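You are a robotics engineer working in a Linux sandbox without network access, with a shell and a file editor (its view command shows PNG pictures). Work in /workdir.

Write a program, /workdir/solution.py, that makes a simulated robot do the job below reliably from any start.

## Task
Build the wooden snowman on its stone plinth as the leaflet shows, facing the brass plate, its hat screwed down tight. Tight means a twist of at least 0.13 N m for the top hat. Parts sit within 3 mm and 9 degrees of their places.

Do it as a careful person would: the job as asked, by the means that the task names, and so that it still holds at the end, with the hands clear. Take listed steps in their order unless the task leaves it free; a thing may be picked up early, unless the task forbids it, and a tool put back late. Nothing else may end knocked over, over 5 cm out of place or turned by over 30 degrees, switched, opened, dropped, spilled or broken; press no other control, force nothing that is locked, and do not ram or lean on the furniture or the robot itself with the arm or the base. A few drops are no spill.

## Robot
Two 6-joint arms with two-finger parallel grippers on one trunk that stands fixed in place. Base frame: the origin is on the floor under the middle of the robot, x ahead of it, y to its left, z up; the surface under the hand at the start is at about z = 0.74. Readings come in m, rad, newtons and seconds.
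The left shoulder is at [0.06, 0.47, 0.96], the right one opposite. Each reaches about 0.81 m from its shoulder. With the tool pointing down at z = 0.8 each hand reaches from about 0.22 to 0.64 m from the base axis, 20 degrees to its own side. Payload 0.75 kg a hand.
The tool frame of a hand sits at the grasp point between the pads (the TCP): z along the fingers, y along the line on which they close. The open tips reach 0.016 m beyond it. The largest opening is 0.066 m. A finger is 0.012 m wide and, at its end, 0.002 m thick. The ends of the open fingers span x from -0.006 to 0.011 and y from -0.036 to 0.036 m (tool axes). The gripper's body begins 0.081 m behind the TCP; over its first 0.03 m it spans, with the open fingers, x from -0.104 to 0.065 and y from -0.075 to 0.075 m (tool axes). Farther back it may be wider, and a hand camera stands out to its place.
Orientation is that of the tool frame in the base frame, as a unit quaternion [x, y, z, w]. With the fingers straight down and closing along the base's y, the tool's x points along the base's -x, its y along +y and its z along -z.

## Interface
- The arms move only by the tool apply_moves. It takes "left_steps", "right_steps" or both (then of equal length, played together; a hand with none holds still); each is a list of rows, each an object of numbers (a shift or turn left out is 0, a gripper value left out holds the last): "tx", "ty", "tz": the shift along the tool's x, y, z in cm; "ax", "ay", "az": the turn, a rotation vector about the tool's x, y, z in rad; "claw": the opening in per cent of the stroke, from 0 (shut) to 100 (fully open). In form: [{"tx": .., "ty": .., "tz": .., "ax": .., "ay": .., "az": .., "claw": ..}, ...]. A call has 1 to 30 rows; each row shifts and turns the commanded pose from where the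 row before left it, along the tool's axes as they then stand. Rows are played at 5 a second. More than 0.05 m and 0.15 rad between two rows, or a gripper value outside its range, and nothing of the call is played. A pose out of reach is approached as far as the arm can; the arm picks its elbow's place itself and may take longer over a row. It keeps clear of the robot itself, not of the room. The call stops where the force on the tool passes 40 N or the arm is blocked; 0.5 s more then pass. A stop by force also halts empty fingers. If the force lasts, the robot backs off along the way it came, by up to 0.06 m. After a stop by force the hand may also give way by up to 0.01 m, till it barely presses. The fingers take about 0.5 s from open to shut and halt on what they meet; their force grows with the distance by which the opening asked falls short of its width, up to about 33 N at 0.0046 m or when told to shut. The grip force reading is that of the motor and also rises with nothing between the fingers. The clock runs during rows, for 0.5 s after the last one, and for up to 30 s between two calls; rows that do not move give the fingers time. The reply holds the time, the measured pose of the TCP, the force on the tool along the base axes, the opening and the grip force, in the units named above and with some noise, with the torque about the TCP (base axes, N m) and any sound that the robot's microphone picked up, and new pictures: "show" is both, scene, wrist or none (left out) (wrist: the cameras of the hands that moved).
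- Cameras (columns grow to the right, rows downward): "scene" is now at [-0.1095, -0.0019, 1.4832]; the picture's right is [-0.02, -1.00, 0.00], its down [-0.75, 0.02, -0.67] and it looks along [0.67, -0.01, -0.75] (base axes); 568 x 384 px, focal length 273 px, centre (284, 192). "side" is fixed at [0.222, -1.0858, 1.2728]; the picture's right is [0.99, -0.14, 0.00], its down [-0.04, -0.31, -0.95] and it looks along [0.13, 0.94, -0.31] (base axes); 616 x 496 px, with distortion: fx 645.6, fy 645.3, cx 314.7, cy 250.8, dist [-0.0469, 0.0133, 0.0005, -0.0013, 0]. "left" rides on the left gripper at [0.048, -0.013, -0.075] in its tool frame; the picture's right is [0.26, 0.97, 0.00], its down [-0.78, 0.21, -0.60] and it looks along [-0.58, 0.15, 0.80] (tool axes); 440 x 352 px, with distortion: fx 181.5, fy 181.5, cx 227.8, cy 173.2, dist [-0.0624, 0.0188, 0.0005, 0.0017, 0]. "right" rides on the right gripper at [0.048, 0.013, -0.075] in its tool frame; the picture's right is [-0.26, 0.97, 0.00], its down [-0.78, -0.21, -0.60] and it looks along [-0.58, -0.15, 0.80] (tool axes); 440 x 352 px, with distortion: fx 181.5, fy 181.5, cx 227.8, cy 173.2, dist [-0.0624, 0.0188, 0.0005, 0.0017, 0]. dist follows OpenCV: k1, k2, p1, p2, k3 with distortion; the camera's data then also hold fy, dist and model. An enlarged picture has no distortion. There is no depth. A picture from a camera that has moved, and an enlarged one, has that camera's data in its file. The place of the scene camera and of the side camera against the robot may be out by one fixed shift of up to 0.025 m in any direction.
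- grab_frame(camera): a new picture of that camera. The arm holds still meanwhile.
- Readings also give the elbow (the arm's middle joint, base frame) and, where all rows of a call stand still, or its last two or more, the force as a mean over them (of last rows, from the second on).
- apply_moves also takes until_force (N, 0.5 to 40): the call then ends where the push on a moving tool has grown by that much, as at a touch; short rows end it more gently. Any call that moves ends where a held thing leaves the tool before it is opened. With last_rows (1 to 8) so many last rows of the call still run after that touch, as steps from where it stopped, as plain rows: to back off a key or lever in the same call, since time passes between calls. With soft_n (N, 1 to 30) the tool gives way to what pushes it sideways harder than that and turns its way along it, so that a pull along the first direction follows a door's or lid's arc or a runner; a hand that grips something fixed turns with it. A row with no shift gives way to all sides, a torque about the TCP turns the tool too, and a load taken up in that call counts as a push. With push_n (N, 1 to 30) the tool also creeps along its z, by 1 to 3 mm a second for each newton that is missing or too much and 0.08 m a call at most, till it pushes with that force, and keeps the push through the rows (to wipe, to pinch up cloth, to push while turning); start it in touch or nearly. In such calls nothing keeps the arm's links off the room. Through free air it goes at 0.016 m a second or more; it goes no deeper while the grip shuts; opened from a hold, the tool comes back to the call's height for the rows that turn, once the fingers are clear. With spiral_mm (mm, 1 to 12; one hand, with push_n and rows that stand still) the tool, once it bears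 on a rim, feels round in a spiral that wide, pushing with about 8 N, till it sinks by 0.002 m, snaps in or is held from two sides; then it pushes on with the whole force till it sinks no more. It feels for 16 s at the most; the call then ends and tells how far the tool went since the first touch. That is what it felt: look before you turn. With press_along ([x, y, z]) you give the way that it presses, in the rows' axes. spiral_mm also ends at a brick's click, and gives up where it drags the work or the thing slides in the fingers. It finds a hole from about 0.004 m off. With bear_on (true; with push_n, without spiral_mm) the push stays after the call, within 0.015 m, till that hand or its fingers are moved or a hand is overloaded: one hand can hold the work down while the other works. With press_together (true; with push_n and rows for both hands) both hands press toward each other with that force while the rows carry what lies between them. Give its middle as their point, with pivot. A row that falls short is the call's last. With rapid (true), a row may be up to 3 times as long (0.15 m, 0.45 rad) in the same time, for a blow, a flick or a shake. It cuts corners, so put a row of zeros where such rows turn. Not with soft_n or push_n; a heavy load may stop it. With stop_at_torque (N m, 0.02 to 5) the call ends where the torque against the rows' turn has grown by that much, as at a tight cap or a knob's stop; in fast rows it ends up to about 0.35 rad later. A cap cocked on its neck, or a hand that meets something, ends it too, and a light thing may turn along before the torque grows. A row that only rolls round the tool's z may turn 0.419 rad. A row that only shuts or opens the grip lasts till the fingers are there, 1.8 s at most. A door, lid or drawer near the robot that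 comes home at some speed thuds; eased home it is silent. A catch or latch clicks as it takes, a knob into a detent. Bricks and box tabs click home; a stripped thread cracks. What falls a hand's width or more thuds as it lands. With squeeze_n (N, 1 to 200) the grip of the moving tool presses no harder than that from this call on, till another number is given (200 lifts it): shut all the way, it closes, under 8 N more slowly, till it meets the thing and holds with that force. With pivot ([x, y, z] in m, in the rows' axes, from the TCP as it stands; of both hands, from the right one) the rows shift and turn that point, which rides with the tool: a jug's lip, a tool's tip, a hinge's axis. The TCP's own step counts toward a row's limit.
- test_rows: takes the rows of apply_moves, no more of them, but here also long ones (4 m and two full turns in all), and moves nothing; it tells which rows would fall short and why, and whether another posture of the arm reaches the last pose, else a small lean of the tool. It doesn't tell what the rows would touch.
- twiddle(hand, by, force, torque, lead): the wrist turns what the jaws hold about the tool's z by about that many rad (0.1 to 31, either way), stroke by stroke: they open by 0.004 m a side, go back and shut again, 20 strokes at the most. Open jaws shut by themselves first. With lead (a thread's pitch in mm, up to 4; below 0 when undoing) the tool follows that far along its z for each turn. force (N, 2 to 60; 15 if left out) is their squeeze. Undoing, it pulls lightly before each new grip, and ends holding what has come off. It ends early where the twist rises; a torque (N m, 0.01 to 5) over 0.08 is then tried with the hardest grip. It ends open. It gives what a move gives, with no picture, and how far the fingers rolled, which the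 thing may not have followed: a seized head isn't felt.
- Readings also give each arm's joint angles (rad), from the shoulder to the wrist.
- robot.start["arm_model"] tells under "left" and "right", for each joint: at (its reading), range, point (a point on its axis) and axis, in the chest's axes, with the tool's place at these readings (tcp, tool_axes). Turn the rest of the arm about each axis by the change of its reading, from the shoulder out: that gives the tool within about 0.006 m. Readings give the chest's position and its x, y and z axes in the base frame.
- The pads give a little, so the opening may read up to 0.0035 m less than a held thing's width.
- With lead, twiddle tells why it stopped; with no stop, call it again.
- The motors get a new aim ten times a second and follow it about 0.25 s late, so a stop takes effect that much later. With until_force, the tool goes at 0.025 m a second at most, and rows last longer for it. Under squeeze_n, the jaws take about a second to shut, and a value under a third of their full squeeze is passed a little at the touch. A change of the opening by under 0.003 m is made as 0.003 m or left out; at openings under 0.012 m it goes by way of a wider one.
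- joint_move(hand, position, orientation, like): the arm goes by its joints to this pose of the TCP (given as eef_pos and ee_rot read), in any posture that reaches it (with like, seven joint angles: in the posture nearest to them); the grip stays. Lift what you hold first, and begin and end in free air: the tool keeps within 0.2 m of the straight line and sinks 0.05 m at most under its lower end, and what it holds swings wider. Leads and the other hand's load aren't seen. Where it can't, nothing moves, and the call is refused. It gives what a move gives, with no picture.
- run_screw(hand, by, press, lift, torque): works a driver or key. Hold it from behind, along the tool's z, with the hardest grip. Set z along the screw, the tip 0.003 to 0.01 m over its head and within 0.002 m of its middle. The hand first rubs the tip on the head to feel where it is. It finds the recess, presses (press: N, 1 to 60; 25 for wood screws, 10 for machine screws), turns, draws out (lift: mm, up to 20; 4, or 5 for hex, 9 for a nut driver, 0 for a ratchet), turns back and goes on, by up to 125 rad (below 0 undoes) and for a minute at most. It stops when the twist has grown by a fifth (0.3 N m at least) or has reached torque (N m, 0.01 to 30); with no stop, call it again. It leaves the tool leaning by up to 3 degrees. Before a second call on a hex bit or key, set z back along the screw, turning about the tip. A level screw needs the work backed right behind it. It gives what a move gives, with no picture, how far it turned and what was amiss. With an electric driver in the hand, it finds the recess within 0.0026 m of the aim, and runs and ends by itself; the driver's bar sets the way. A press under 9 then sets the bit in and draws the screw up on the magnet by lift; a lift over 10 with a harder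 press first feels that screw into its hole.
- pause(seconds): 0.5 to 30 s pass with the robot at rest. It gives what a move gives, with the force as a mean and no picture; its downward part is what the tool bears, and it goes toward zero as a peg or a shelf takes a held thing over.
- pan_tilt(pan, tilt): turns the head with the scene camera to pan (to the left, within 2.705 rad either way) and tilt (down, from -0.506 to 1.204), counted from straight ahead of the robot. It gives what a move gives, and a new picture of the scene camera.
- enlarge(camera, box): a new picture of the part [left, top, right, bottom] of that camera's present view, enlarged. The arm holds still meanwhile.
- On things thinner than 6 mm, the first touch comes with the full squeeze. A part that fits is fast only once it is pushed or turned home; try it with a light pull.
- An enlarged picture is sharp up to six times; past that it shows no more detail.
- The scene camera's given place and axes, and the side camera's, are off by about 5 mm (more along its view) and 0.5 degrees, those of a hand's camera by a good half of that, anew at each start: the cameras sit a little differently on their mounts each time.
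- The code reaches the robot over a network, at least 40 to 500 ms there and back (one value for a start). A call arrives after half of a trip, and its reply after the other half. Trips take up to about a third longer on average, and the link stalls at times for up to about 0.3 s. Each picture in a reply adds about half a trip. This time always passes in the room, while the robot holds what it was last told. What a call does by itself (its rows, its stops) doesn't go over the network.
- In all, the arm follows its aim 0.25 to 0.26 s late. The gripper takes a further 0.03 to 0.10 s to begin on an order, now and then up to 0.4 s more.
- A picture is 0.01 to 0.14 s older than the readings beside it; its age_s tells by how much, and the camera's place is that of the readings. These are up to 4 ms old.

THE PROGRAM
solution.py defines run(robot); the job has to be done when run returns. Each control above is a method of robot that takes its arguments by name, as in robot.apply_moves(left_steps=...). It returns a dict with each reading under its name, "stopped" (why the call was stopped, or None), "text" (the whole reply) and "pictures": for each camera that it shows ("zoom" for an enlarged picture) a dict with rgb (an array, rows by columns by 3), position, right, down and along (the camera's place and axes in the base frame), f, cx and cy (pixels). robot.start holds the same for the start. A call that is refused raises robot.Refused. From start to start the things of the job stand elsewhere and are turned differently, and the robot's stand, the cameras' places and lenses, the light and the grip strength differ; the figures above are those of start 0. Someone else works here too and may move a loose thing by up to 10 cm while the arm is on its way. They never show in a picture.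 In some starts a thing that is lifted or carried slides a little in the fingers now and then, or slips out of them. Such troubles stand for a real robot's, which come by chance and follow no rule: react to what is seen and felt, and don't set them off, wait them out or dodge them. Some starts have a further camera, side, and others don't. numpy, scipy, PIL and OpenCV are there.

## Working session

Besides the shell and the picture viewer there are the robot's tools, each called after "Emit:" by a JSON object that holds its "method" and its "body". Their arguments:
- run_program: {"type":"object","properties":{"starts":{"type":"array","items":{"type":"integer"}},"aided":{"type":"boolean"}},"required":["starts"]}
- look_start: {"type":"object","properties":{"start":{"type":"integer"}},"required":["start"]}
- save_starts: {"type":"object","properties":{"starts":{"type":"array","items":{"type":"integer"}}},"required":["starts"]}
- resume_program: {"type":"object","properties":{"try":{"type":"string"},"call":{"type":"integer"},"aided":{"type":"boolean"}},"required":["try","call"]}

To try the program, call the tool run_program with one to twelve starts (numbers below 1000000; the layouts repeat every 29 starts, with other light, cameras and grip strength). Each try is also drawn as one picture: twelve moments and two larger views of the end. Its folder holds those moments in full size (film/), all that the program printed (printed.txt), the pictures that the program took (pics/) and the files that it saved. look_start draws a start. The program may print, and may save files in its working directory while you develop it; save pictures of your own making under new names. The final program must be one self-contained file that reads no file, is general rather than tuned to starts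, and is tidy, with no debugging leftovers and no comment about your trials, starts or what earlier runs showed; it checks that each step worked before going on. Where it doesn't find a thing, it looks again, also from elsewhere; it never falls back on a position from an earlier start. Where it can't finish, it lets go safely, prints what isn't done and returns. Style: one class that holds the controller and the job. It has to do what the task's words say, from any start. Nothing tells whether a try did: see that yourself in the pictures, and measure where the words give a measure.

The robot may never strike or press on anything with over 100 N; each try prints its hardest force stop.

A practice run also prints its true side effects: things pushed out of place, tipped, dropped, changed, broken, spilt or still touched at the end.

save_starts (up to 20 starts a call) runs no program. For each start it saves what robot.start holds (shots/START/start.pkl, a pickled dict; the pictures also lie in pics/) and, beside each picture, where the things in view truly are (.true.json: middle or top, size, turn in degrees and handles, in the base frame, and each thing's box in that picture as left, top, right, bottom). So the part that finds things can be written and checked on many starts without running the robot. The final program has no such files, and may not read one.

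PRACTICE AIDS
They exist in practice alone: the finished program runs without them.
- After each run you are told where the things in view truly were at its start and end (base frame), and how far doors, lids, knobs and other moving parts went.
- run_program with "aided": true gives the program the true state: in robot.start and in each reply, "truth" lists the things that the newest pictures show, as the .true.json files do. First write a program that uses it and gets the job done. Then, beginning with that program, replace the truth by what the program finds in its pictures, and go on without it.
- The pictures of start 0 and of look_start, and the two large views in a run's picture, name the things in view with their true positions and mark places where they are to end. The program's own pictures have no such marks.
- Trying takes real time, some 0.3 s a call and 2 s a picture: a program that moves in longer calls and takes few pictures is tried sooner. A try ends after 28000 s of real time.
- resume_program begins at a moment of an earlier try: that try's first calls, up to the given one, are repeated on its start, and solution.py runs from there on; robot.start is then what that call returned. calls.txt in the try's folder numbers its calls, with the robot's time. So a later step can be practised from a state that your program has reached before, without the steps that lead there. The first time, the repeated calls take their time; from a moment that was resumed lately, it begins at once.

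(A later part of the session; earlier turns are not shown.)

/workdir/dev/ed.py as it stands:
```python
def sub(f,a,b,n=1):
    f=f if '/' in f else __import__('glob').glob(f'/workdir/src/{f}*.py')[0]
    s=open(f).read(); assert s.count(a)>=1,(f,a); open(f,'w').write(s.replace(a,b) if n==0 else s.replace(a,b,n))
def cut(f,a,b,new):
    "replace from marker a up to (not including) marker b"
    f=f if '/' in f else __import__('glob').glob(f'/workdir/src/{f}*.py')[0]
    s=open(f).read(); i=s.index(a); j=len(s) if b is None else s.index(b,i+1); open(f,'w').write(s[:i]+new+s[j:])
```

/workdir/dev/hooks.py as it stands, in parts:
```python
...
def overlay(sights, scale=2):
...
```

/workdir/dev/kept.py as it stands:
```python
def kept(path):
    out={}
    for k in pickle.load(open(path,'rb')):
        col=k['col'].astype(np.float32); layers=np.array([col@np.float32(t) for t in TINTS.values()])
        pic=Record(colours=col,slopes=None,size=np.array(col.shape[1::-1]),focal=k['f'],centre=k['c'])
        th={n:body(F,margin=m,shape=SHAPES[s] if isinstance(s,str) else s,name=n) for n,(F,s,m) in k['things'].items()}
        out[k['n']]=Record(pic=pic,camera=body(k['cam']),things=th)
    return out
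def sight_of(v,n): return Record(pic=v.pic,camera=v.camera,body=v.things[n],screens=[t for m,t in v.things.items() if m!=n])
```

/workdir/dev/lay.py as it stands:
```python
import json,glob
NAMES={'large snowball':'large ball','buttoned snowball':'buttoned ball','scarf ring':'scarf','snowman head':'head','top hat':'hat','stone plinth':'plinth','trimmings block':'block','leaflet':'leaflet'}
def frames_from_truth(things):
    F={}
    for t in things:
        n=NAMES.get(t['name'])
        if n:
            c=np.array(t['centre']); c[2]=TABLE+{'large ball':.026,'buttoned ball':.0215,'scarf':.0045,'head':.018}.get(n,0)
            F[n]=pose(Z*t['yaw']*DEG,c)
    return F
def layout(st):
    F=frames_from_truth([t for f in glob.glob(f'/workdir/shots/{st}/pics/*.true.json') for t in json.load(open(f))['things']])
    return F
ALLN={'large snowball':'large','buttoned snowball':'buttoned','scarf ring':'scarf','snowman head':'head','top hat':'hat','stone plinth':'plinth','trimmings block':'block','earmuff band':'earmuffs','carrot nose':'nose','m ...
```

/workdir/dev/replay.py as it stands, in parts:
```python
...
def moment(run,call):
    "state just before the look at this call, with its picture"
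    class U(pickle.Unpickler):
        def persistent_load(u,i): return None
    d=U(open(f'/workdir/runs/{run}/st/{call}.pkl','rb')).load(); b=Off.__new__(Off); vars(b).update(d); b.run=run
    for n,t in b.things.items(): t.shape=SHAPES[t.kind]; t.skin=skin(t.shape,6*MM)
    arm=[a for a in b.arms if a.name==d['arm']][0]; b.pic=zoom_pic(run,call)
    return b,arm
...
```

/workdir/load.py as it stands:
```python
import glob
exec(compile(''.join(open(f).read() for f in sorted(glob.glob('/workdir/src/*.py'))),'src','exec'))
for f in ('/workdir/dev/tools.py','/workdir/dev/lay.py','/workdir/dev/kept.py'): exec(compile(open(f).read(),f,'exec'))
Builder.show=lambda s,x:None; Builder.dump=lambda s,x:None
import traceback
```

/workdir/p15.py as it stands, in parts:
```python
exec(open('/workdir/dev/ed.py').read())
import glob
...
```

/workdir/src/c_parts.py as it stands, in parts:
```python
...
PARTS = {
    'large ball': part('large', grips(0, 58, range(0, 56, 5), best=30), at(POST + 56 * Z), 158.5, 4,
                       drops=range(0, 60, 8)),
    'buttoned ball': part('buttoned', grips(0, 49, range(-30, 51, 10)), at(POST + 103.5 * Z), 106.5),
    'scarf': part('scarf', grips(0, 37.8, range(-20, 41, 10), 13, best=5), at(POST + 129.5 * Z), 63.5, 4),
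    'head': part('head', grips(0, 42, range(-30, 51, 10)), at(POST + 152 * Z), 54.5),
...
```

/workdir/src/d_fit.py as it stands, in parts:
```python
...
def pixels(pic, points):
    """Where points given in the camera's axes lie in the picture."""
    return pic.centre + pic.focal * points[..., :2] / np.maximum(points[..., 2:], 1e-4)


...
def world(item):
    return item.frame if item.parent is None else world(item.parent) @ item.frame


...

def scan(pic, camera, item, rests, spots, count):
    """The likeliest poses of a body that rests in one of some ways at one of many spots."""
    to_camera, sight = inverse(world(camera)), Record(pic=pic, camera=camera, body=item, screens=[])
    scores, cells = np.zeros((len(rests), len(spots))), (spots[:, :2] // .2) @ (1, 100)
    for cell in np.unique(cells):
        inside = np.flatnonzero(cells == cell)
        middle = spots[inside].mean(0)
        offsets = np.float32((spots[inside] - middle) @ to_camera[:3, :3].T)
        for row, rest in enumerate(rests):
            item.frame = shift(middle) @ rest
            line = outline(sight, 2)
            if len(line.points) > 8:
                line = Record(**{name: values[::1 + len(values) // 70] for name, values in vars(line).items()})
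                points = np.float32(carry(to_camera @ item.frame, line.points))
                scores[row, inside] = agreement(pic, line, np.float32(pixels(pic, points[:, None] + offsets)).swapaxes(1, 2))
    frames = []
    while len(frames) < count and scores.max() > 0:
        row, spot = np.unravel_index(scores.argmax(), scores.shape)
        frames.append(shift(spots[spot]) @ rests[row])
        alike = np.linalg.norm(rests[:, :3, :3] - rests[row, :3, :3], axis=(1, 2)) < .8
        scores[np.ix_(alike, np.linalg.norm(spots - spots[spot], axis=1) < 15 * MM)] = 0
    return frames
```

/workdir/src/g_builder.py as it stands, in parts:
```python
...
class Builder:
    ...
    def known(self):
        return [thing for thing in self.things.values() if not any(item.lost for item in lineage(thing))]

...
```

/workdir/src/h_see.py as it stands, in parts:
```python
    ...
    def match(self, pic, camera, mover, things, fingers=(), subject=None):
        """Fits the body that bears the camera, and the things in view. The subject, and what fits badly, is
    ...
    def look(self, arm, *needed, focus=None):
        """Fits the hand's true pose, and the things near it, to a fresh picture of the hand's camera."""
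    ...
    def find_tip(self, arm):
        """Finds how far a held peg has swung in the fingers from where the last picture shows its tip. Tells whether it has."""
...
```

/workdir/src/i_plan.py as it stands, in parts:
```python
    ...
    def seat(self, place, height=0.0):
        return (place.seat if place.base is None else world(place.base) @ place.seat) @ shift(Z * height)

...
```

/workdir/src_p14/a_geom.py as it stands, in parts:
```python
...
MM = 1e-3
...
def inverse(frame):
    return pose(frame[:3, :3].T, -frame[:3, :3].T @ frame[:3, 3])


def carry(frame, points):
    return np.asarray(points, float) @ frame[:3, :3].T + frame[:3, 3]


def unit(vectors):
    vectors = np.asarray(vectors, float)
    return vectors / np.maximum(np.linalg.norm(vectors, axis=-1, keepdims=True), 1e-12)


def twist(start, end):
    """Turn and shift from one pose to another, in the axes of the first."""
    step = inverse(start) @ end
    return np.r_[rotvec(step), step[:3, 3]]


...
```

```bash
cd /workdir; cat > t36.py <<'EOF'
exec(open('/workdir/load.py').read()); exec(open('/workdir/dev/replay.py').read())
import builtins
ims=[];R=24;S=5
for a in sys.argv[1:]:
    run,c=a.split('@'); b,arm=moment(run,int(c)); th=arm.held
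    for t in b.things.values(): t.misses=0
    def print(*a,**k):
        if a[0]=='TIP': builtins.print(c,th.name,a)
    b.look(arm,th); s=Record(pic=b.pic,camera=arm.camera,body=th,screens=[o for o in b.known()+[arm.fingers] if o is not th])
    p=pixels(b.pic,carry(inverse(world(arm.camera))@world(th),np.zeros(3))).astype(int)
    def cr(im,k): im=cv2.copyMakeBorder(im,R*k,R*k,R*k,R*k,0); return im[p[1]*k:(p[1]+2*R)*k,p[0]*k:(p[0]+2*R)*k]
    raw=cv2.resize(np.clip(b.pic.colours[...,::-1],0,255).astype(np.uint8),None,fx=S,fy=S,interpolation=cv2.INTER_CUBIC)
    o1=cr(overlay([s],S),S); b.find_tip(arm); ims.append(np.vstack([cr(raw,S),o1,cr(overlay([s],S),S)]))
cv2.imwrite('/workdir/m.png',np.hstack(ims))
EOF
python3 t36.py 038_start43@813 038_start43@823 038_start43@831 038_start43@827 036_start36@261 036_start41@248 036_start36@1173
```

```text
813 broom ('TIP', np.float64(0.4), np.float64(2.7))
823 broom ('TIP', np.float64(0.0), np.float64(0.0))
831 broom ('TIP', np.float64(0.1), np.float64(0.7))
827 broom ('TIP', np.float64(0.2), np.float64(1.5))
261 nose ('TIP', np.float64(-3.9), np.float64(2.0))
248 left arm ('TIP', np.float64(-2.7), np.float64(2.5))
1173 tree ('TIP', np.float64(1.3), np.float64(2.5))
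```

View /workdir/m.png

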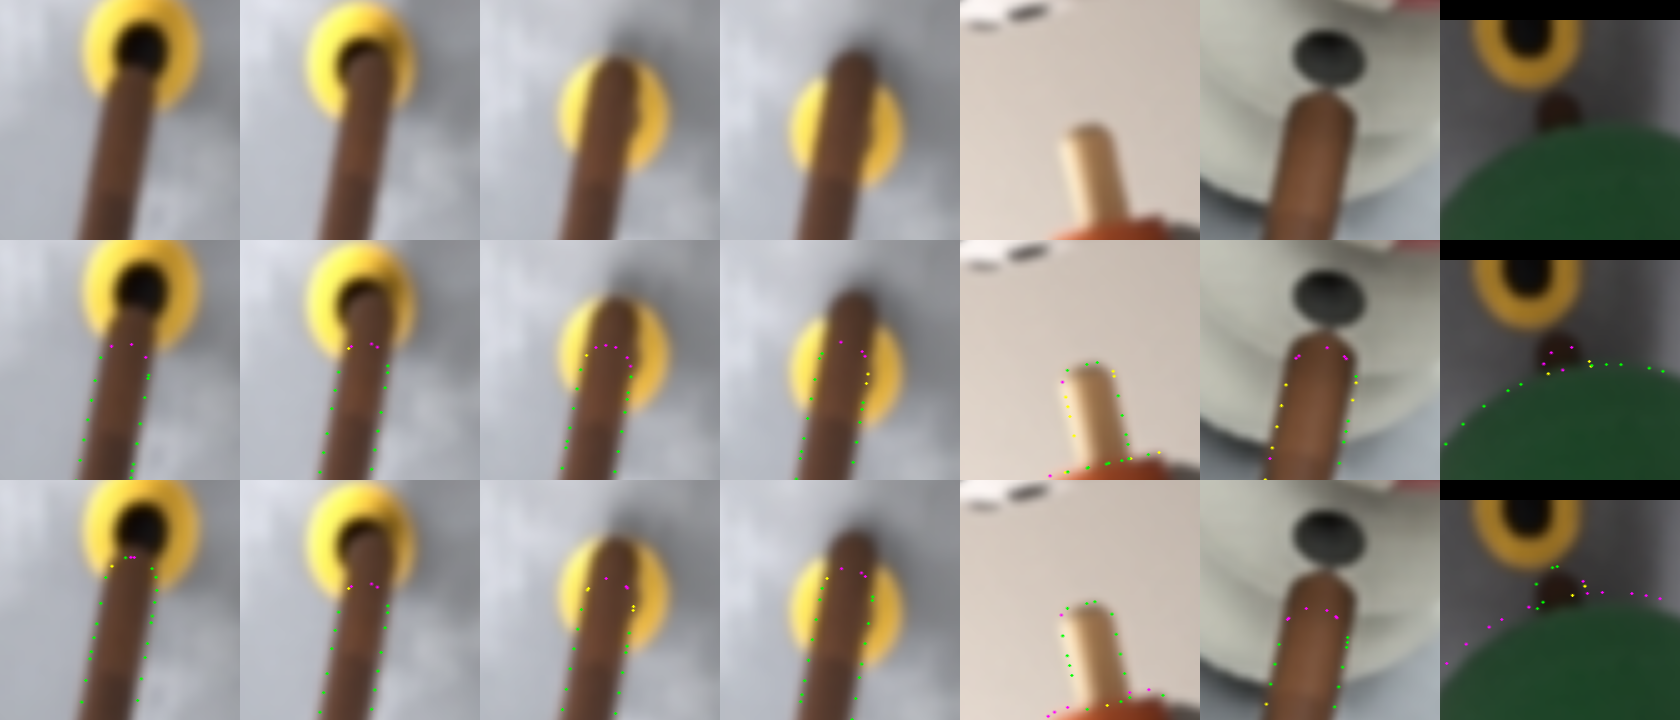

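```bash
cd /workdir; cat > p16.py <<'EOF'
exec(open('/workdir/dev/ed.py').read())
sub('d_fit','''def scan(pic''','''def overhang(pic, frame, length):
    """How far beyond its tip the colour of a peg's stick reaches along its axis, for the peg's frame in the
    camera's axes; None if the stick's end isn't plain to see."""
    heights = np.arange(min(length - 1 * MM, 12 * MM), -14 * MM, -.1 * MM)
    places = pixels(pic, carry(frame, Z * heights[:, None]))
    colours = np.sqrt(cv2.remap(pic.colours, np.float32(places[None]), None, cv2.INTER_LINEAR, borderMode=cv2.BORDER_REPLICATE)[0] + 5)
    change = np.linalg.norm(colours - np.median(colours[:40], axis=0), axis=1)
    first = np.argmax(change > 2.2)
    if first < 40 or not ((places[first] > 2) & (places[first] < pic.size - 3)).all():
        return None
    middle = np.argmax(change > change[first:first + 12].max() / 2)
    slope = unit(frame[:3, 3]) @ -frame[:3, 2]
    return -heights[middle] - (2.2 * slope / np.sqrt(1 - slope ** 2)) * MM


def scan(pic''')
EOF
python3 p16.py; cat > t37.py <<'EOF'
exec(open('/workdir/load.py').read()); exec(open('/workdir/dev/replay.py').read())
import re,builtins,collections
P=builtins.print
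def print(*a,**k): pass
res=collections.defaultdict(list)
for run in sys.argv[1:]:
    L=[l for l in open(f'/workdir/runs/{run}/log.txt').read().split('\n') if not l.startswith(('   joints','      refind'))]; calls=[]
    num=lambda ls:[int(m.group(1)) for x in ls for m in [re.match(r'  \[\d+ c(\d+)\]',x)] if m]
    for i,l in enumerate(L):
        if l.startswith('in hand'): calls.append((num(L[i-2:i])[-1:]+num(L[i:i+8])[:3], 'MISS' if any(x.startswith('MEND') for x in L[i:i+20]) else 'ok'))
    for cs,tag in calls:
        row=[]
        for c in cs:
            b,arm=moment(run,c)
            if not arm.held or not PARTS[arm.held.name].peg: break
            for t in b.things.values(): t.misses=0
            try: b.look(arm,arm.held)
            except Trouble: continue
            F=inverse(world(arm.camera))@world(arm.held); o=overhang(b.pic,F,PARTS[arm.held.name].peg); row.append('  - ' if o is None else '%4.1f'%(o/MM)); al=np.degrees(np.arccos(unit(F[:3,3])@-F[:3,2])); k=arm.held.kind
        if row: res[k].append(f'{run[1:3]}_{run[9:]}@{cs[0]} a{al:.0f} '+' '.join(row)+' '+tag)
for k,v in res.items(): P(k); P('\n'.join('   '+x for x in v))
EOF
python3 t37.py 038_start43 038_start32 036_start36 036_start41 036_start40
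```

```text
arm
   38_43@457 a34  0.1 -2.0 -2.1  7.3 ok
   38_43@506 a40  0.4 -1.1 -0.9  0.4 ok
   38_43@555 a60  0.4  0.3  0.1  0.2 ok
   38_32@246 a31  0.5 -0.0 -0.0 -0.2 ok
   38_32@294 a41  0.1 -0.2 -0.7 -0.7 ok
   36_36@303 a31  0.2 -1.1 -1.1  1.1 MISS
   36_36@399 a39  0.1 -0.7 -0.3 -0.3 ok
   36_36@457 a47 -0.2 -0.7 -0.4 -0.4 ok
   36_41@244 a51  0.1 -0.2  2.3 -4.8 MISS
   36_41@298 a40  0.6 -0.8 -0.8  0.4 ok
   36_40@246 a39  0.0 -1.0 -0.6  0.2 ok
   36_40@337 a49 -0.1 -0.6 -0.6 -0.7 ok
tree
   38_43@750 a44 -8.0 -8.2 -8.0 -7.8 ok
   38_32@533 a32  6.7  5.6  6.9  5.8 ok
   36_36@1168 a39 -1.6 -2.8 -2.6 -2.5 ok
   36_41@510 a32  6.0  4.5  6.0   -  ok
   36_41@553 a23   -    -    -    -  ok
broom
   38_43@798 a34 -0.8 -0.1 -0.2  0.7 MISS
   38_32@480 a53   -    -    -    -  ok
   36_36@1111 a52   -    -    -    -  ok
   36_41@602 a35  0.1 -0.5 -0.0  0.0 MISS
   36_40@293 a32  0.0 -0.1 -0.3  0.7 ok
   36_40@731 a46   -    -    -    -  MISS
nose
   38_32@200 a104 -2.3 -1.3  0.7  1.1 ok
   36_36@257 a84 -0.8 -0.5 -0.1 -0.1 ok
   36_41@196 a106  1.7  0.9  1.4  1.7 ok
   36_40@202 a95  0.8 -0.0  0.8  0.7 ok
```

```bash
cd /workdir; cat > t38.py <<'EOF'
exec(open('/workdir/load.py').read()); exec(open('/workdir/dev/replay.py').read())
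import re,builtins
P=builtins.print
def print(*a,**k): pass
for run,lo,hi in [('038_start43',798,860),('036_start41',602,690),('036_start40',293,335)]:
    row=[]
    for c in sorted(int(os.path.basename(f)[:-4]) for f in glob.glob(f'/workdir/runs/{run}/st/*.pkl')):
        if lo<=c<=hi:
            b,arm=moment(run,c)
            if not arm.held: continue
            for t in b.things.values(): t.misses=0
            try: b.look(arm,arm.held)
            except Trouble: continue
            F=inverse(world(arm.camera))@world(arm.held); o=overhang(b.pic,F,PARTS[arm.held.name].peg); h=twist(b.seat(arm.place),world(arm.held))[5]/MM-18 if arm.place else 99
            row.append(f'{c}(h{h:.0f}):'+('-' if o is None else '%.1f'%(o/MM)))
    P(run,' '.join(row))
EOF
python3 t38.py
```

```text
038_start43 798(h99):-0.8 801(h99):-0.1 803(h99):-0.2 805(h4):0.7 807(h2):-0.9 809(h1):-2.4 811(h-0):-3.5 813(h6):6.2 815(h5):5.6 817(h4):5.8 819(h1):6.0 821(h1):7.9 823(h5):- 825(h5):8.1 827(h2):8.6 829(h1):7.7 831(h6):7.9 833(h3):7.7 835(h3):7.5 837(h1):7.9 839(h1):9.8 841(h6):- 843(h5):- 845(h3):- 847(h0):- 849(h0):- 851(h6):- 853(h4):- 855(h2):- 857(h0):- 859(h0):-
036_start41 602(h99):0.1 604(h99):-0.5 606(h99):-0.0 608(h4):0.0 610(h1):-0.5 612(h1):-1.0 614(h-0):0.0 616(h5):5.9 618(h4):5.7 620(h4):6.6 622(h3):5.7 624(h1):6.2 626(h1):5.6 628(h1):6.1 630(h1):4.7 632(h7):6.8 634(h4):7.0 636(h3):7.2 638(h2):7.5 640(h1):7.0 642(h0):7.3 644(h-0):7.4 646(h6):8.0 648(h3):7.6 650(h3):8.1 652(h-0):8.2 654(h0):9.3 656(h8):9.4 658(h3):8.9 660(h2):8.5 662(h2):8.6 664(h1):8.5 666(h-1):8.8 668(h0):9.7 670(h8):10.0 672(h4):9.4 674(h2):9.8 676(h1):8.7 678(h2):9.3 680(h-0):9.3 682(h-0):10.1 684(h8):- 686(h4):- 688(h2):- 690(h3):-
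036_start40 293(h99):0.0 295(h99):-0.1 297(h99):-0.3 299(h-2):0.7 301(h-3):0.8 303(h-4):0.5 305(h-7):-0.5 307(h-12):-7.5 310(h-17):-9.2 330(h-16):-7.8 332(h-12):-4.6 334(h-9):-1.4
```

```bash
cd /workdir && ls && wc -l src/*.py && cat mk.sh rep.sh && cat dev/hooks.py dev/full.py
```

```text
b0.pkl
crop.py
dev
fr.pkl
ident.npy
lg.sh
load.py
m.png
m2.png
mk.sh
mont.py
p1.py
p10.py
p11.py
p12.py
p13.py
p14.py
p15.py
p16.py
p2.py
p3.py
p4.py
p5.py
p6.py
p7.py
p8.py
p9.py
pics
rep.sh
runs
shots
side0.pkl
solution.py
src
src_bak1
src_bak2
src_p11
src_p14
start0
t1.py
t10.py
t11.py
t12.py
t13.py
t14.py
t15.py
t16.py
t17.py
t18.py
t19.py
t2.py
t20.py
t21.py
t22.py
t23.py
t24.py
t25.py
t26.py
t27.py
t27b.py
t28.py
t29.py
t3.py
t30.py
t31.py
t32.py
t33.py
t34.py
t35.py
t36.py
t37.py
t38.py
t4.py
t5.py
t6.py
t7.py
t8.py
t9.py
    76 src/a_geom.py
   176 src/b_shapes.py
   150 src/c_parts.py
   324 src/d_fit.py
    75 src/e_arm.py
    71 src/f_plan.py
   185 src/g_builder.py
   135 src/h_see.py
    98 src/h_tsurvey.py
   196 src/i_plan.py
   254 src/j_hands.py
   181 src/k_job.py
  1921 total
#!/bin/bash
cd /workdir; if [ -z "$1" ]; then cat src/*.py | grep -v '#D$' > solution.py; else cat src/*.py dev/hooks.py dev/$1.py > solution.py; fi; python3 -c "import ast;ast.parse(open('/workdir/solution.py').read())"
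#!/bin/bash
for d in /workdir/runs/$1_start*; do echo "## $(basename $d)"; grep -e ===== -e afresh -e END -e DROPPED -e Error -e Giving -e "Not done" -e REPLY -e "   rise" $d/log.txt | sed -e 's/===== //' -e 's/Starting afresh: /!! /' -e 's/ | left_eef.*//' | awk '/ c [0-9]+ t/{if(!($1$2 in s)){printf "%s ",$1"@"$(NF-2)}; s[$1$2]=1; next}{print "\n   " substr($0,1,150)}' | grep -v '^$'; echo "   pokes missed: $(grep -c MEND $d/log.txt)"; done
import glob, pickle, time, sys, traceback, os
np.set_printoptions(precision=2, suppress=True, linewidth=200)
exec(open('/workdir/dev/lay.py').read())
def overlay(sights, scale=2):
    pic=sights[0].pic
    im=cv2.resize(np.clip(pic.colours[...,::-1],0,255).astype(np.uint8),None,fx=scale,fy=scale,interpolation=cv2.INTER_CUBIC)
    for s in sights:
        l=outline(s)
        if not len(l.points): continue
        off,w=nearest_edges(s.pic,l,3)
        for p,o,ww in zip(l.places,off,w):
            col=(0,255,0) if (ww>.3 and abs(o)<.6) else (0,255,255) if (ww>.3 and abs(o)<1.2) else (255,0,255)
            cv2.circle(im,tuple(int(x) for x in np.rint(((p+.5)*scale-.5)*16)),14,col,-1,cv2.LINE_AA,4)
    return im
LOG=open('log.txt','w')
import faulthandler; faulthandler.dump_traceback_later(LIMIT if 'LIMIT' in globals() else 2400,exit=True,file=LOG)
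def print(*a,**k):
    if a and a[0]=='      refind' and max([x[0] for x in a[3:]]+[-99])<a[2]: return
    if a and a[0]=='      refind': a=a[:3]+max(a[3:],key=lambda x:x[0])
    import builtins; builtins.print(*a,file=LOG,flush=True)
class Counter:
    def __init__(s,robot): s.r=robot; s.n=0; s.start=robot.start; s.Refused=robot.Refused; s.last=robot.start
    def __getattr__(s,k):
        f=getattr(s.r,k)
        def g(**kw):
            r=f(**kw); s.n+=1; s.last=r
            if r.get('stopped') or 'sound' in r['text']: print('  REPLY',s.n,k,r['text'][:400].replace('\n',' | '))
            return r
        return g
class Dev(Builder):
    shown=0
    def show(s,sights):
        if not sights: return
        if s.keep is not None: s.keep.append(dict(n=s.shown+1,col=sights[0].pic.colours.astype(np.float16),f=sights[0].pic.focal,c=sights[0].pic.centre,cam=world(sights[0].camera),things={getattr(x,'name','fingers'):(world(x),x.shape if not hasattr(x,'name') else x.kind,x.margin) for x in sights[0].screens+[sights[0].body]}))
        s.shown+=1; os.makedirs('ov',exist_ok=True)
        cv2.imwrite(f'ov/{s.shown:03d}.jpg',overlay(sights),[cv2.IMWRITE_JPEG_QUALITY,85])
        print(f'  [{s.shown} c{s.robot.n}]',' '.join(f"{getattr(x.body,'name','fing').replace(' ','')[:6]}:{x.count}/{x.support:.2f}" for x in sights if getattr(x,'count',0)>8), getattr(s,'innovation',np.zeros(6))/np.repeat([DEG,MM],3))
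    def follow(s,arm,path):
        Builder.follow(s,arm,path); print('   joints off',np.rint((arm.joints-path[-1])*1e3).astype(int),'rows',len(path),'lags',np.rint(arm.lags[1:]*1e3).astype(int).tolist())
    keep=None
    def snap(s,arm,focus=None):
        pic=Builder.snap(s,arm,focus); os.makedirs('st',exist_ok=True)
        class P(pickle.Pickler):
            def persistent_id(p,o):
                return 'x' if isinstance(o,Record) and (hasattr(o,'edges') or hasattr(o,'colours')) or isinstance(o,np.ndarray) and o.size>400 else None
        with open(f'st/{s.robot.n}.pkl','wb') as f: P(f).dump(dict(things=s.things,arms=s.arms,arm=arm.name,head=s.head))
        return pic
    def side(s,point,zoom=6):
        if 'side' not in s.robot.start['pictures'] and not os.environ.get('SIDE'): pass
        try: p=s.snap('side')
        except Exception as e: return
        os.makedirs('ov',exist_ok=True); s.shown+=1; q=s.snap('side',pixels(p,carry(inverse(p.told),point)),zoom); cv2.imwrite(f'ov/{s.shown:03d}.jpg',np.uint8(q.colours[...,::-1])); print('side',s.shown)
    def prepare(s):
        Builder.prepare(s); s.dump('prep'); return True
    def mount(s,name):
        print('=====',name,'c',s.robot.n,'t',round(s.robot.last['time']) if 'time' in s.robot.last else ''); Builder.mount(s,name)
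    def recover(s):
        s.dump('trouble'); Builder.recover(s)
    def dump(s,tag):
        for a in s.arms: a.view=None; a.lens=Record(size=a.lens.size,focal=a.lens.focal,centre=a.lens.centre)
        pickle.dump({k:v for k,v in vars(s).items() if k not in('robot','keep')},open(f'state_{tag.replace(" ","_")}_c{s.robot.n}.pkl','wb'))

def revive(robot,path):
    b=Dev.__new__(Dev); b.robot=Counter(robot); vars(b).update(pickle.load(open(path,'rb'))); b.robot.n=int(path.split('_c')[-1][:-4])
    for n,t in b.things.items():
        t.kind=PARTS[n].kind if n in PARTS else n; t.shape=SHAPES[t.kind]; t.misses=0; t.askew=False; t.skin=skin(t.shape,6*MM)
    for a in b.arms:
        a.fingers.margin=1.5*MM; a.reach=getattr(a,'reach',.595)
        if not hasattr(a,'lags'): a.lags=np.zeros((3,6))
    b.note(robot.start) if 'left_joint angles' in robot.start else None
    return b
def run(robot):
    b=Dev(Counter(robot)); t0=time.time()
    try: b.work()
    except Exception: print(traceback.format_exc())
    print('END',time.time()-t0,b.robot.n,[n for n in PARTS if not b.seated(b.things[n])],b.tight)
```

```bash
cd /workdir && cat src/g_builder.py src/h_see.py
```

```text
# ---------------------------------------------------------------- the controller and the job

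PARKED = np.array([0, -.3, 1.6, 0, 1.55, 0])
ROW_KEYS = ('ax', 'ay', 'az', 'tx', 'ty', 'tz')
FIRM, CLUTCH, LIGHT = 200, 17, 5
REGRIP, TIGHT, HEAVE = 5.0, .19, .2
ON_TABLE, IN_FINGERS = doubt(5 * Z, (6, 6, 0)), doubt((.7, 7, .7), (3.5, .2, 3.5))
GRIPPED = doubt(1, (.5, .2, .5))
IN_HOLE, SEATED = doubt((2, 2, 6), (.4, .4, 5)), doubt((1.5, 1.5, 6), .5)
ON_THREAD = doubt((.5, .5, 0), (.2, .2, 2))
POKES = np.array([(0, 0), (0, 0), (1.1, 0), (-1.1, 0), (.5, .8), (-.5, -.8), (2.2, 0), (-2.2, 0),
                  (.5, -.8), (-.5, .8), (3.3, 0), (-3.3, 0)]) * MM


class Trouble(Exception):
    """A step did not work."""


class Builder:
    def __init__(self, robot):
        self.robot = robot
        self.things, self.head, self.bare = {}, None, np.zeros((0, 3))
        self.tight = self.shaken = False
        self.arms = [self.new_arm(name, side) for name, side in SIDES.items()]
        self.note(robot.start)
        for name in ('block', 'leaflet', 'plinth', *PARTS):
            self.add(name)

    def new_arm(self, name, side):
        """An arm's state. `error` is what its readings lack: six joint angles and a shift of its base."""
        start = self.robot.start
        joints = read_joints(start, name)
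        hand = body(tool_at(side, joints))
        lens = picture(start['pictures'][name])
        camera = body(inverse(hand.frame) @ lens.told, parent=hand)
        return Record(name=name, side=side, hand=hand, camera=camera, lens=lens, fingers=body(np.eye(4), parent=hand, margin=1.5 * MM),
                      command=joints, lags=np.zeros((3, 6)), error=np.zeros(9), held=None, place=None, joints=joints, reach=.595,
                      spread=np.diag(np.array([.012, .015, .015, .045, .045, .045, .014, .014, .01]) ** 2))

    # ------------------------------------------------------------ readings and motion

    def note(self, reply):
        for arm in self.arms:
            joints = read_joints(reply, arm.name)
            way = np.linalg.norm(joints - arm.joints)
            arm.spread = arm.spread + way * np.diag(np.r_[[.004] * 6, [.001] * 3] ** 2)
            arm.joints, arm.width = joints, reply[arm.name + '_grip_width']
            arm.torque = np.dot(reply[arm.name + '_wrist_torque'], tool_at(arm.side, joints)[:3, 2])
            arm.hand.frame = self.true_tool(arm, joints)
        return reply

    def true_tool(self, arm, joints):
        return shift(arm.error[6:]) @ tool_at(arm.side, joints + arm.error[:6])

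    def solve(self, arm, tools):
        joints = joints_for(arm.side, shift(-arm.error[6:]) @ tools) - arm.error[:6]
        if not within(joints).all():
            raise Trouble(f'a pose is out of the {arm.name} arm\'s reach')
        return joints

    def play(self, arm, path):
        """Takes the joints along a path, aiming past it by as much as each joint sags and sticks.
        Gives the way that each joint last turned."""
        here, ways, aims = arm.joints, [np.zeros(6, int)], []
        for joints in path:
            turning = np.abs(joints - here) > .0007
            ways.append(np.where(turning, np.sign(joints - here), ways[-1]).astype(int))
            here = np.where(turning, joints, here)
            sag, play = sticking(arm.side, here)
            aims.append(here + sag + ways[-1] * play + arm.lags[ways[-1], range(6)])
        first_ways = np.array(ways)[np.abs(ways).argmax(0), range(6)]
        sag, play = sticking(arm.side, arm.joints)
        commands = [arm.command]
        for aim in [arm.joints + sag + first_ways * np.maximum(play - .004, 0), *aims]:
            step = twist(tool_at(arm.side, commands[-1]), tool_at(arm.side, aim))
            parts = 1 + int(max(np.linalg.norm(step[:3]) / .14, np.linalg.norm(step[3:]) / .046))
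            commands += list(np.linspace(commands[-1], aim, parts + 1)[1:])
        commands.append(commands[-1])
        for first in range(0, len(commands) - 1, 30):
            batch = commands[first:first + 31]
            steps = [twist(tool_at(arm.side, start), tool_at(arm.side, end)) for start, end in zip(batch, batch[1:])]
            rows = [dict(zip(ROW_KEYS, (step * (1, 1, 1, 100, 100, 100)).tolist())) for step in steps]
            reply, arm.command = self.note(self.robot.apply_moves(**{arm.name + '_steps': rows})), batch[-1]
            if reply['stopped']:
                arm.command = arm.joints + sticking(arm.side, arm.joints)[0] / 2
                if wrist_span(arm.side, arm.hand.frame) > .572:
                    arm.reach -= 7 * MM
                raise Trouble(f'the {arm.name} arm was stopped: {reply["stopped"]}')
        return ways[-1]

    def follow(self, arm, path):
        """Plays a path through free air and learns from its end how far the joints lag each way."""
        ways = self.play(arm, path)
        if np.abs(arm.joints - path[-1]).max() > .08:
            raise Trouble(f'the {arm.name} arm fell short')
        arm.lags[ways, range(6)] += np.abs(ways) * np.clip((path[-1] - arm.joints) * .3, -.003, .003)

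    def line(self, arm, tool, pace=12 * MM):
        """The joints' path along a straight line to a tool pose, easing off at its end."""
        start = arm.hand.frame
        step = twist(start, tool)
        count = int(np.ceil(max(np.linalg.norm(step[3:]) / pace, np.linalg.norm(step[:3]) / .06, 1e-3) * 1.5))
        shares = np.sin(np.linspace(0, np.pi / 2, count + 1)[1:])
        return self.solve(arm, np.array([moved(start, step * share) for share in shares]))

    def glide(self, arm, tool, pace=12 * MM):
        self.follow(arm, self.line(arm, tool, pace))

    def known(self):
        return [thing for thing in self.things.values() if not any(item.lost for item in lineage(thing))]

    def solids(self, but=None):
        return TRUNK + [s for thing in self.known() if thing is not but for s in solids_at(thing.shape, world(thing))]

    def room(self, arm, joints, solids):
        """How much room the hand, the forearm and a held part have at some joint angles."""
        frames = shift(arm.error[6:]) @ chain(arm.side, joints + arm.error[:6])[0]
        finger = FINGER_SKIN[::2] + Y * arm.width / 2
        points = [finger, finger * (1, -1, 1), PALM_SKIN]
        if arm.held:
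            points.append(carry(arm.held.frame, arm.held.skin))
        points = carry(frames[-1], np.vstack(points))
        forearm = np.linspace(frames[2, :3, 3], frames[3, :3, 3], 8)[2:]
        return min(gaps(points, solids, .04).min(), points[:, 2].min() - TABLE, gaps(forearm, solids, .09).min() - .05)

    def roomy(self, arm, tool, need):
        """Whether the hand can take a pose and has so much room there."""
        joints = joints_for(arm.side, shift(-arm.error[6:]) @ tool) - arm.error[:6]
        return strain(arm, tool) < np.inf and self.room(arm, joints, self.solids(but=arm.held)) > need

    def spaced(self, arm, corners):
        """A path through joint angles, in steps that fit into rows."""
        path = []
        for start, end in zip(corners, corners[1:]):
            tools = [tool_at(arm.side, joints) for joints in np.linspace(start, end, 7)]
            steps = np.array([twist(*pair) for pair in zip(tools, tools[1:])])
            count = 6 * max(np.linalg.norm(steps[:, 3:], axis=1).max() / .03, np.linalg.norm(steps[:, :3], axis=1).max() / .11)
            path += list(np.linspace(start, end, 2 + int(max(count, np.abs(end - start).max() / .12)))[1:])
        return path

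    def travel(self, arm, goal):
        """Goes to the joint angles by a way that keeps clear of all things."""
        start, solids = arm.joints, self.solids(but=arm.held)
        ends = [(tool_at(arm.side, joints)[:3, 3], self.room(arm, joints, solids)) for joints in (start, goal)]

        def clear(joints):
            place = tool_at(arm.side, joints)[:3, 3]
            need = min(.03, *(.7 * room - MM + .15 * np.linalg.norm(place - end) for end, room in ends))
            return self.room(arm, joints, solids) >= need

        def raised(joints, height):
            higher = joints_for(arm.side, shift(Z * height) @ tool_at(arm.side, joints))
            straight = np.abs(higher - joints).max() < 1 and higher[2] > min(joints[2], .8) and within(higher)
            return higher if straight else joints - (0, height / .45, 0, 0, 0, 0)

        heights = sorted(itertools.product((0, .04, .08, .14, .22), repeat=2), key=sum)
        detours = [[raised(start, first), raised(goal, second)] for first, second in heights]
        chance = np.random.default_rng(0)
        for count in range(150):
            drawn_in = [np.where((0, 1, 1, 0, 0, 0), PARKED, joints) for joints in (start, goal)] * (count % 2)
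            corners = [raised(start, chance.uniform(0, .15)), *drawn_in, raised(goal, chance.uniform(0, .15))]
            detours.append(np.clip(corners + chance.normal(0, count / 1000, (len(corners), 6)), *(LIMITS.T + [[.1], [-.1]])))
        for detour in detours:
            path = self.spaced(arm, [start, *detour, goal])
            halves = [(first + second) / 2 for first, second in zip([start] + path, path)]
            if all(map(clear, path)) and all(map(clear, halves)):
                return self.follow(arm, path[:-1] + [path[-1] + (path[-2] - path[-1]) * share for share in (.4, .1, 0)])
        raise Trouble(f'no clear way for the {arm.name} arm')

    def park(self, arm):
        """Takes an arm out of the way, and there ties its commanded pose to a known one again."""
        if np.abs(arm.joints - PARKED).max() > .1:
            self.travel(arm, PARKED)
            tool = tool_at(arm.side, PARKED)
            self.note(self.robot.joint_move(hand=arm.name, position=tool[:3, 3].tolist(),
                                            orientation=Rotation.from_matrix(tool[:3, :3]).as_quat().tolist(),
                                            like=np.insert(PARKED, 2, 0).tolist()))
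            arm.command, arm.lags = PARKED, np.zeros((3, 6))

    def claw(self, arm, width, squeeze=FIRM):
        rows = [{'claw': float(np.clip(100 * width / WIDEST, 0, 100))}, {}]
        self.note(self.robot.apply_moves(**{arm.name + '_steps': rows}, squeeze_n=squeeze))

    # ------------------------------------------------------------ seeing with a hand's camera

    def snap(self, arm, focus=None):
        """An undistorted picture of all that a hand's camera sees, or an enlarged one of some points."""
        size = arm.lens.size
        middle = half = size / 2
        if focus is not None:
            places = pixels(arm.lens, carry(inverse(world(arm.camera)), focus))
            half = half * np.clip(((np.ptp(places, axis=0) + 30) / size).max(), 1 / 3, 1)
            middle = np.clip((places.min(0) + places.max(0)) / 2, half, size - half)
        box = np.rint(np.r_[middle - half, middle + half]).astype(int).tolist()
        return picture(self.robot.enlarge(camera=arm.name, box=box)['pictures']['zoom'])

    def sights(self, pic, camera, things, screens):
        return [Record(pic=pic, camera=camera, body=thing, screens=[other for other in screens if other is not thing])
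                for thing in things]

    def calibrate_camera(self, arm):
        """Finds how the camera truly sits on its hand from the finger tips in its picture."""
        pic = self.snap(arm)
        arm.fingers.shape = both_fingers(FINGER_TIP, arm.width)
        sights = self.sights(pic, loosen(arm.camera, doubt(.3, 3)), [arm.fingers], [])
        search(sights, [arm.camera])
        refine(sights, [arm.camera])
        self.show(sights)  #D
        return sights[0].support > .7

    def match(self, pic, camera, mover, things, fingers=(), subject=None):
        """Fits the body that bears the camera, and the things in view. The subject, and what fits badly, is
        sought farther off; what still doesn't fit is left out. Gives the names of those things."""
        sights = [sight for sight in self.sights(pic, camera, things, [*self.known(), *fingers]) if len(outline(sight).points) > 8]
        before, missed = [(item, item.frame, item.spread) for item in [mover] + things], []
        while True:
            for item, item.frame, spread in before:
                loosen(item, spread if item is mover else spread + item.sway * .002)
            if not sights:
                return missed
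            bodies = [mover] + [sight.body for sight in sights]
            search([sight for sight in sights if sight.body.parent is not mover], [mover])
            for sight in sights:
                if sight.body.parent is None:
                    search([sight], [sight.body], 1500)
            refine(sights, bodies, (6, 3, 2))
            for sight in [sight for sight in sights if sight.support < .45 or sight.body is subject]:
                refind(sight, fingers)
            refine(sights, bodies, (2,))
            self.show(sights)  #D
            poor = [sight.body.name for sight in sights if sight.support < .4 and sight.count > 15]
            for sight in sights:
                if sight.count > 15:
                    sight.body.amiss = sight.support < .33
            if not poor:
                return missed
            sights, missed = [sight for sight in sights if sight.body.name not in poor], missed + poor

    def look(self, arm, *needed, focus=None):
        """Fits the hand's true pose, and the things near it, to a fresh picture of the hand's camera."""
        arm.view, arm.fingers.shape = self.snap(arm, focus), both_fingers(WHOLE_FINGER, arm.width)
        believed = arm.hand.frame
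        rates = np.hstack([joint_rates(arm.side, arm.joints + arm.error[:6], shift(-arm.error[6:]) @ believed),
                           np.vstack([np.zeros((3, 3)), believed[:3, :3].T])])
        expected = rates @ arm.spread @ rates.T + doubt(.03, .15)
        near = [thing for thing in self.known()
                if thing.kind != 'leaflet' and np.linalg.norm(world(thing)[:3, 3] - believed[:3, 3]) < .4]
        if arm.held and arm.held.parent is arm.hand:
            arm.held.frame, arm.held.spread = arm.held.anchor, about(inverse(arm.held.anchor), GRIPPED)
        missed = self.match(arm.view, arm.camera, loosen(arm.hand, expected), near, [arm.fingers], arm.held)
        gain = arm.spread @ rates.T @ np.linalg.inv(expected)
        self.innovation = twist(believed, arm.hand.frame)  #D
        arm.error = arm.error + gain @ twist(believed, arm.hand.frame)
        arm.spread = arm.spread - gain @ (expected - arm.hand.spread) @ gain.T
        tall = [self.things[name] for name in ('plinth', 'block') if self.things[name].amiss]
        for thing in [*needed, *tall]:
            thing.misses = (thing.misses + 1) * (thing.name in missed)
            if thing.misses:
                raise Trouble(f'the {thing.name} is not where it was')

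    def find_tip(self, arm):
        """Finds how far a held peg has swung in the fingers from where the last picture shows its tip. Tells whether it has."""
        thing = arm.held
        end = Record(edges=thing.shape.edges[thing.shape.edges[:, 2] < 9 * MM], solids=thing.shape.solids)
        screens = [other for other in self.known() if other is not thing] + [arm.fingers]
        sight = self.sights(arm.view, arm.camera, [body(thing.frame, parent=arm.hand, shape=end)], screens)[0]
        ways, lever = np.arange(-10, 10.1, .25), np.linalg.norm(thing.frame[:3, 3] - PINCH)
        frames = [shift(PINCH) @ pose(Y * np.clip(way * MM / lever, -.2, .2)) @ shift(-PINCH) @ thing.frame for way in ways]
        best = fittest(sight, frames, 1.5 * (ways == 0) - np.abs(ways) / 10)
        swung = np.linalg.norm((best - thing.frame)[:3, 3])
        print('TIP', round(twist(thing.frame, best)[1] / DEG, 1), round(swung / MM, 1))  #D
        if swung > .7 * MM:
            thing.anchor = thing.frame = best
        return swung > 1.5 * MM

    def vantage(self, point, direction, distance, arms=None):
        """Brings an empty hand's camera to look at a point from about a direction, and gives its arm."""
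        rays = [(0, direction)] + [(tilt, rot(swing(Z, direction) + 1e-9) @ rot(spoke * tilt * DEG) @ Z)
                                   for tilt in (15, 30, 45) for spoke in spokes(8)]
        options = []
        for arm, (tilt, ray) in itertools.product([arm for arm in arms or self.arms if not arm.held], rays):
            gaze = pose(swing(Z, unit((-.3, 0, .95))), arm.camera.frame[:3, 3])
            tools = pose(swing(Z, -ray + 1e-9), point + ray * distance) @ SPINS @ inverse(gaze)
            ways = np.abs(joints_for(arm.side, tools) - arm.joints).max(1)
            options += [(cost, arm, tool) for cost, tool in zip(strain(arm, tools) + tilt / 15 + ways / 4, tools) if cost < np.inf]
        for _, arm, tool in sorted(options, key=lambda option: option[0]):
            if self.roomy(arm, tool, min(.035, distance / 9)):
                self.use(arm)
                self.claw(arm, WIDEST)
                self.travel(arm, self.solve(arm, tool))
                return arm
        raise Trouble('no hand can look there')

    def inspect(self, thing):
        """Looks at a part from a safe distance along its axis, and finds anew how it is turned about that axis."""
        frame, turns, seated = world(thing), PARTS[thing.name].turns, self.entered(thing)
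        direction = frame[:3, 2] if seated else unit(Z - .5 * frame[:3, 1] * (thing.kind in ('buttoned', 'head')))
        direction = rot(spokes(3)[thing.misses % 3] * 25 * DEG * (thing.misses > 0)) @ direction
        arm = self.vantage(carry(frame, PARTS[thing.name].grips[0].point), direction, .15 if seated else .2)
        self.look(arm, thing)
        if turns < ROUND and thing.parent is not self.things['block']:
            self.look(arm, thing, focus=carry(world(thing), thing.skin))
            turn_to_fit(self.sights(arm.view, arm.camera, [thing], self.known() + [arm.fingers])[0], 2 * np.pi / turns, 4)
        print('inspect', thing.name, twist(frame, world(thing)) / np.repeat([DEG, MM], 3), np.sqrt(thing.spread[2, 2]) / DEG)  #D

    def watch(self, arm, place, guided):
        """Looks closely at the held part by a place, and gives its twist from the seat. Where a hole or a
        post guides the part, that tells how it lies in the fingers."""
        thing = arm.held
        mouth = carry(self.seat(place, place.entry), np.multiply(cuboid((-20, 20), (-20, 20), (-30, 0)), MM))
        if guided:
            self.lodge(thing, place, (1, 1, 1, 0, 0, 1))
        try:
            self.look(arm, thing, *filter(None, [place.base]), focus=np.vstack([mouth, carry(world(thing), thing.skin)]))
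        finally:
            if guided:
                self.hold(arm, thing)
        return twist(self.seat(place), world(thing))
```

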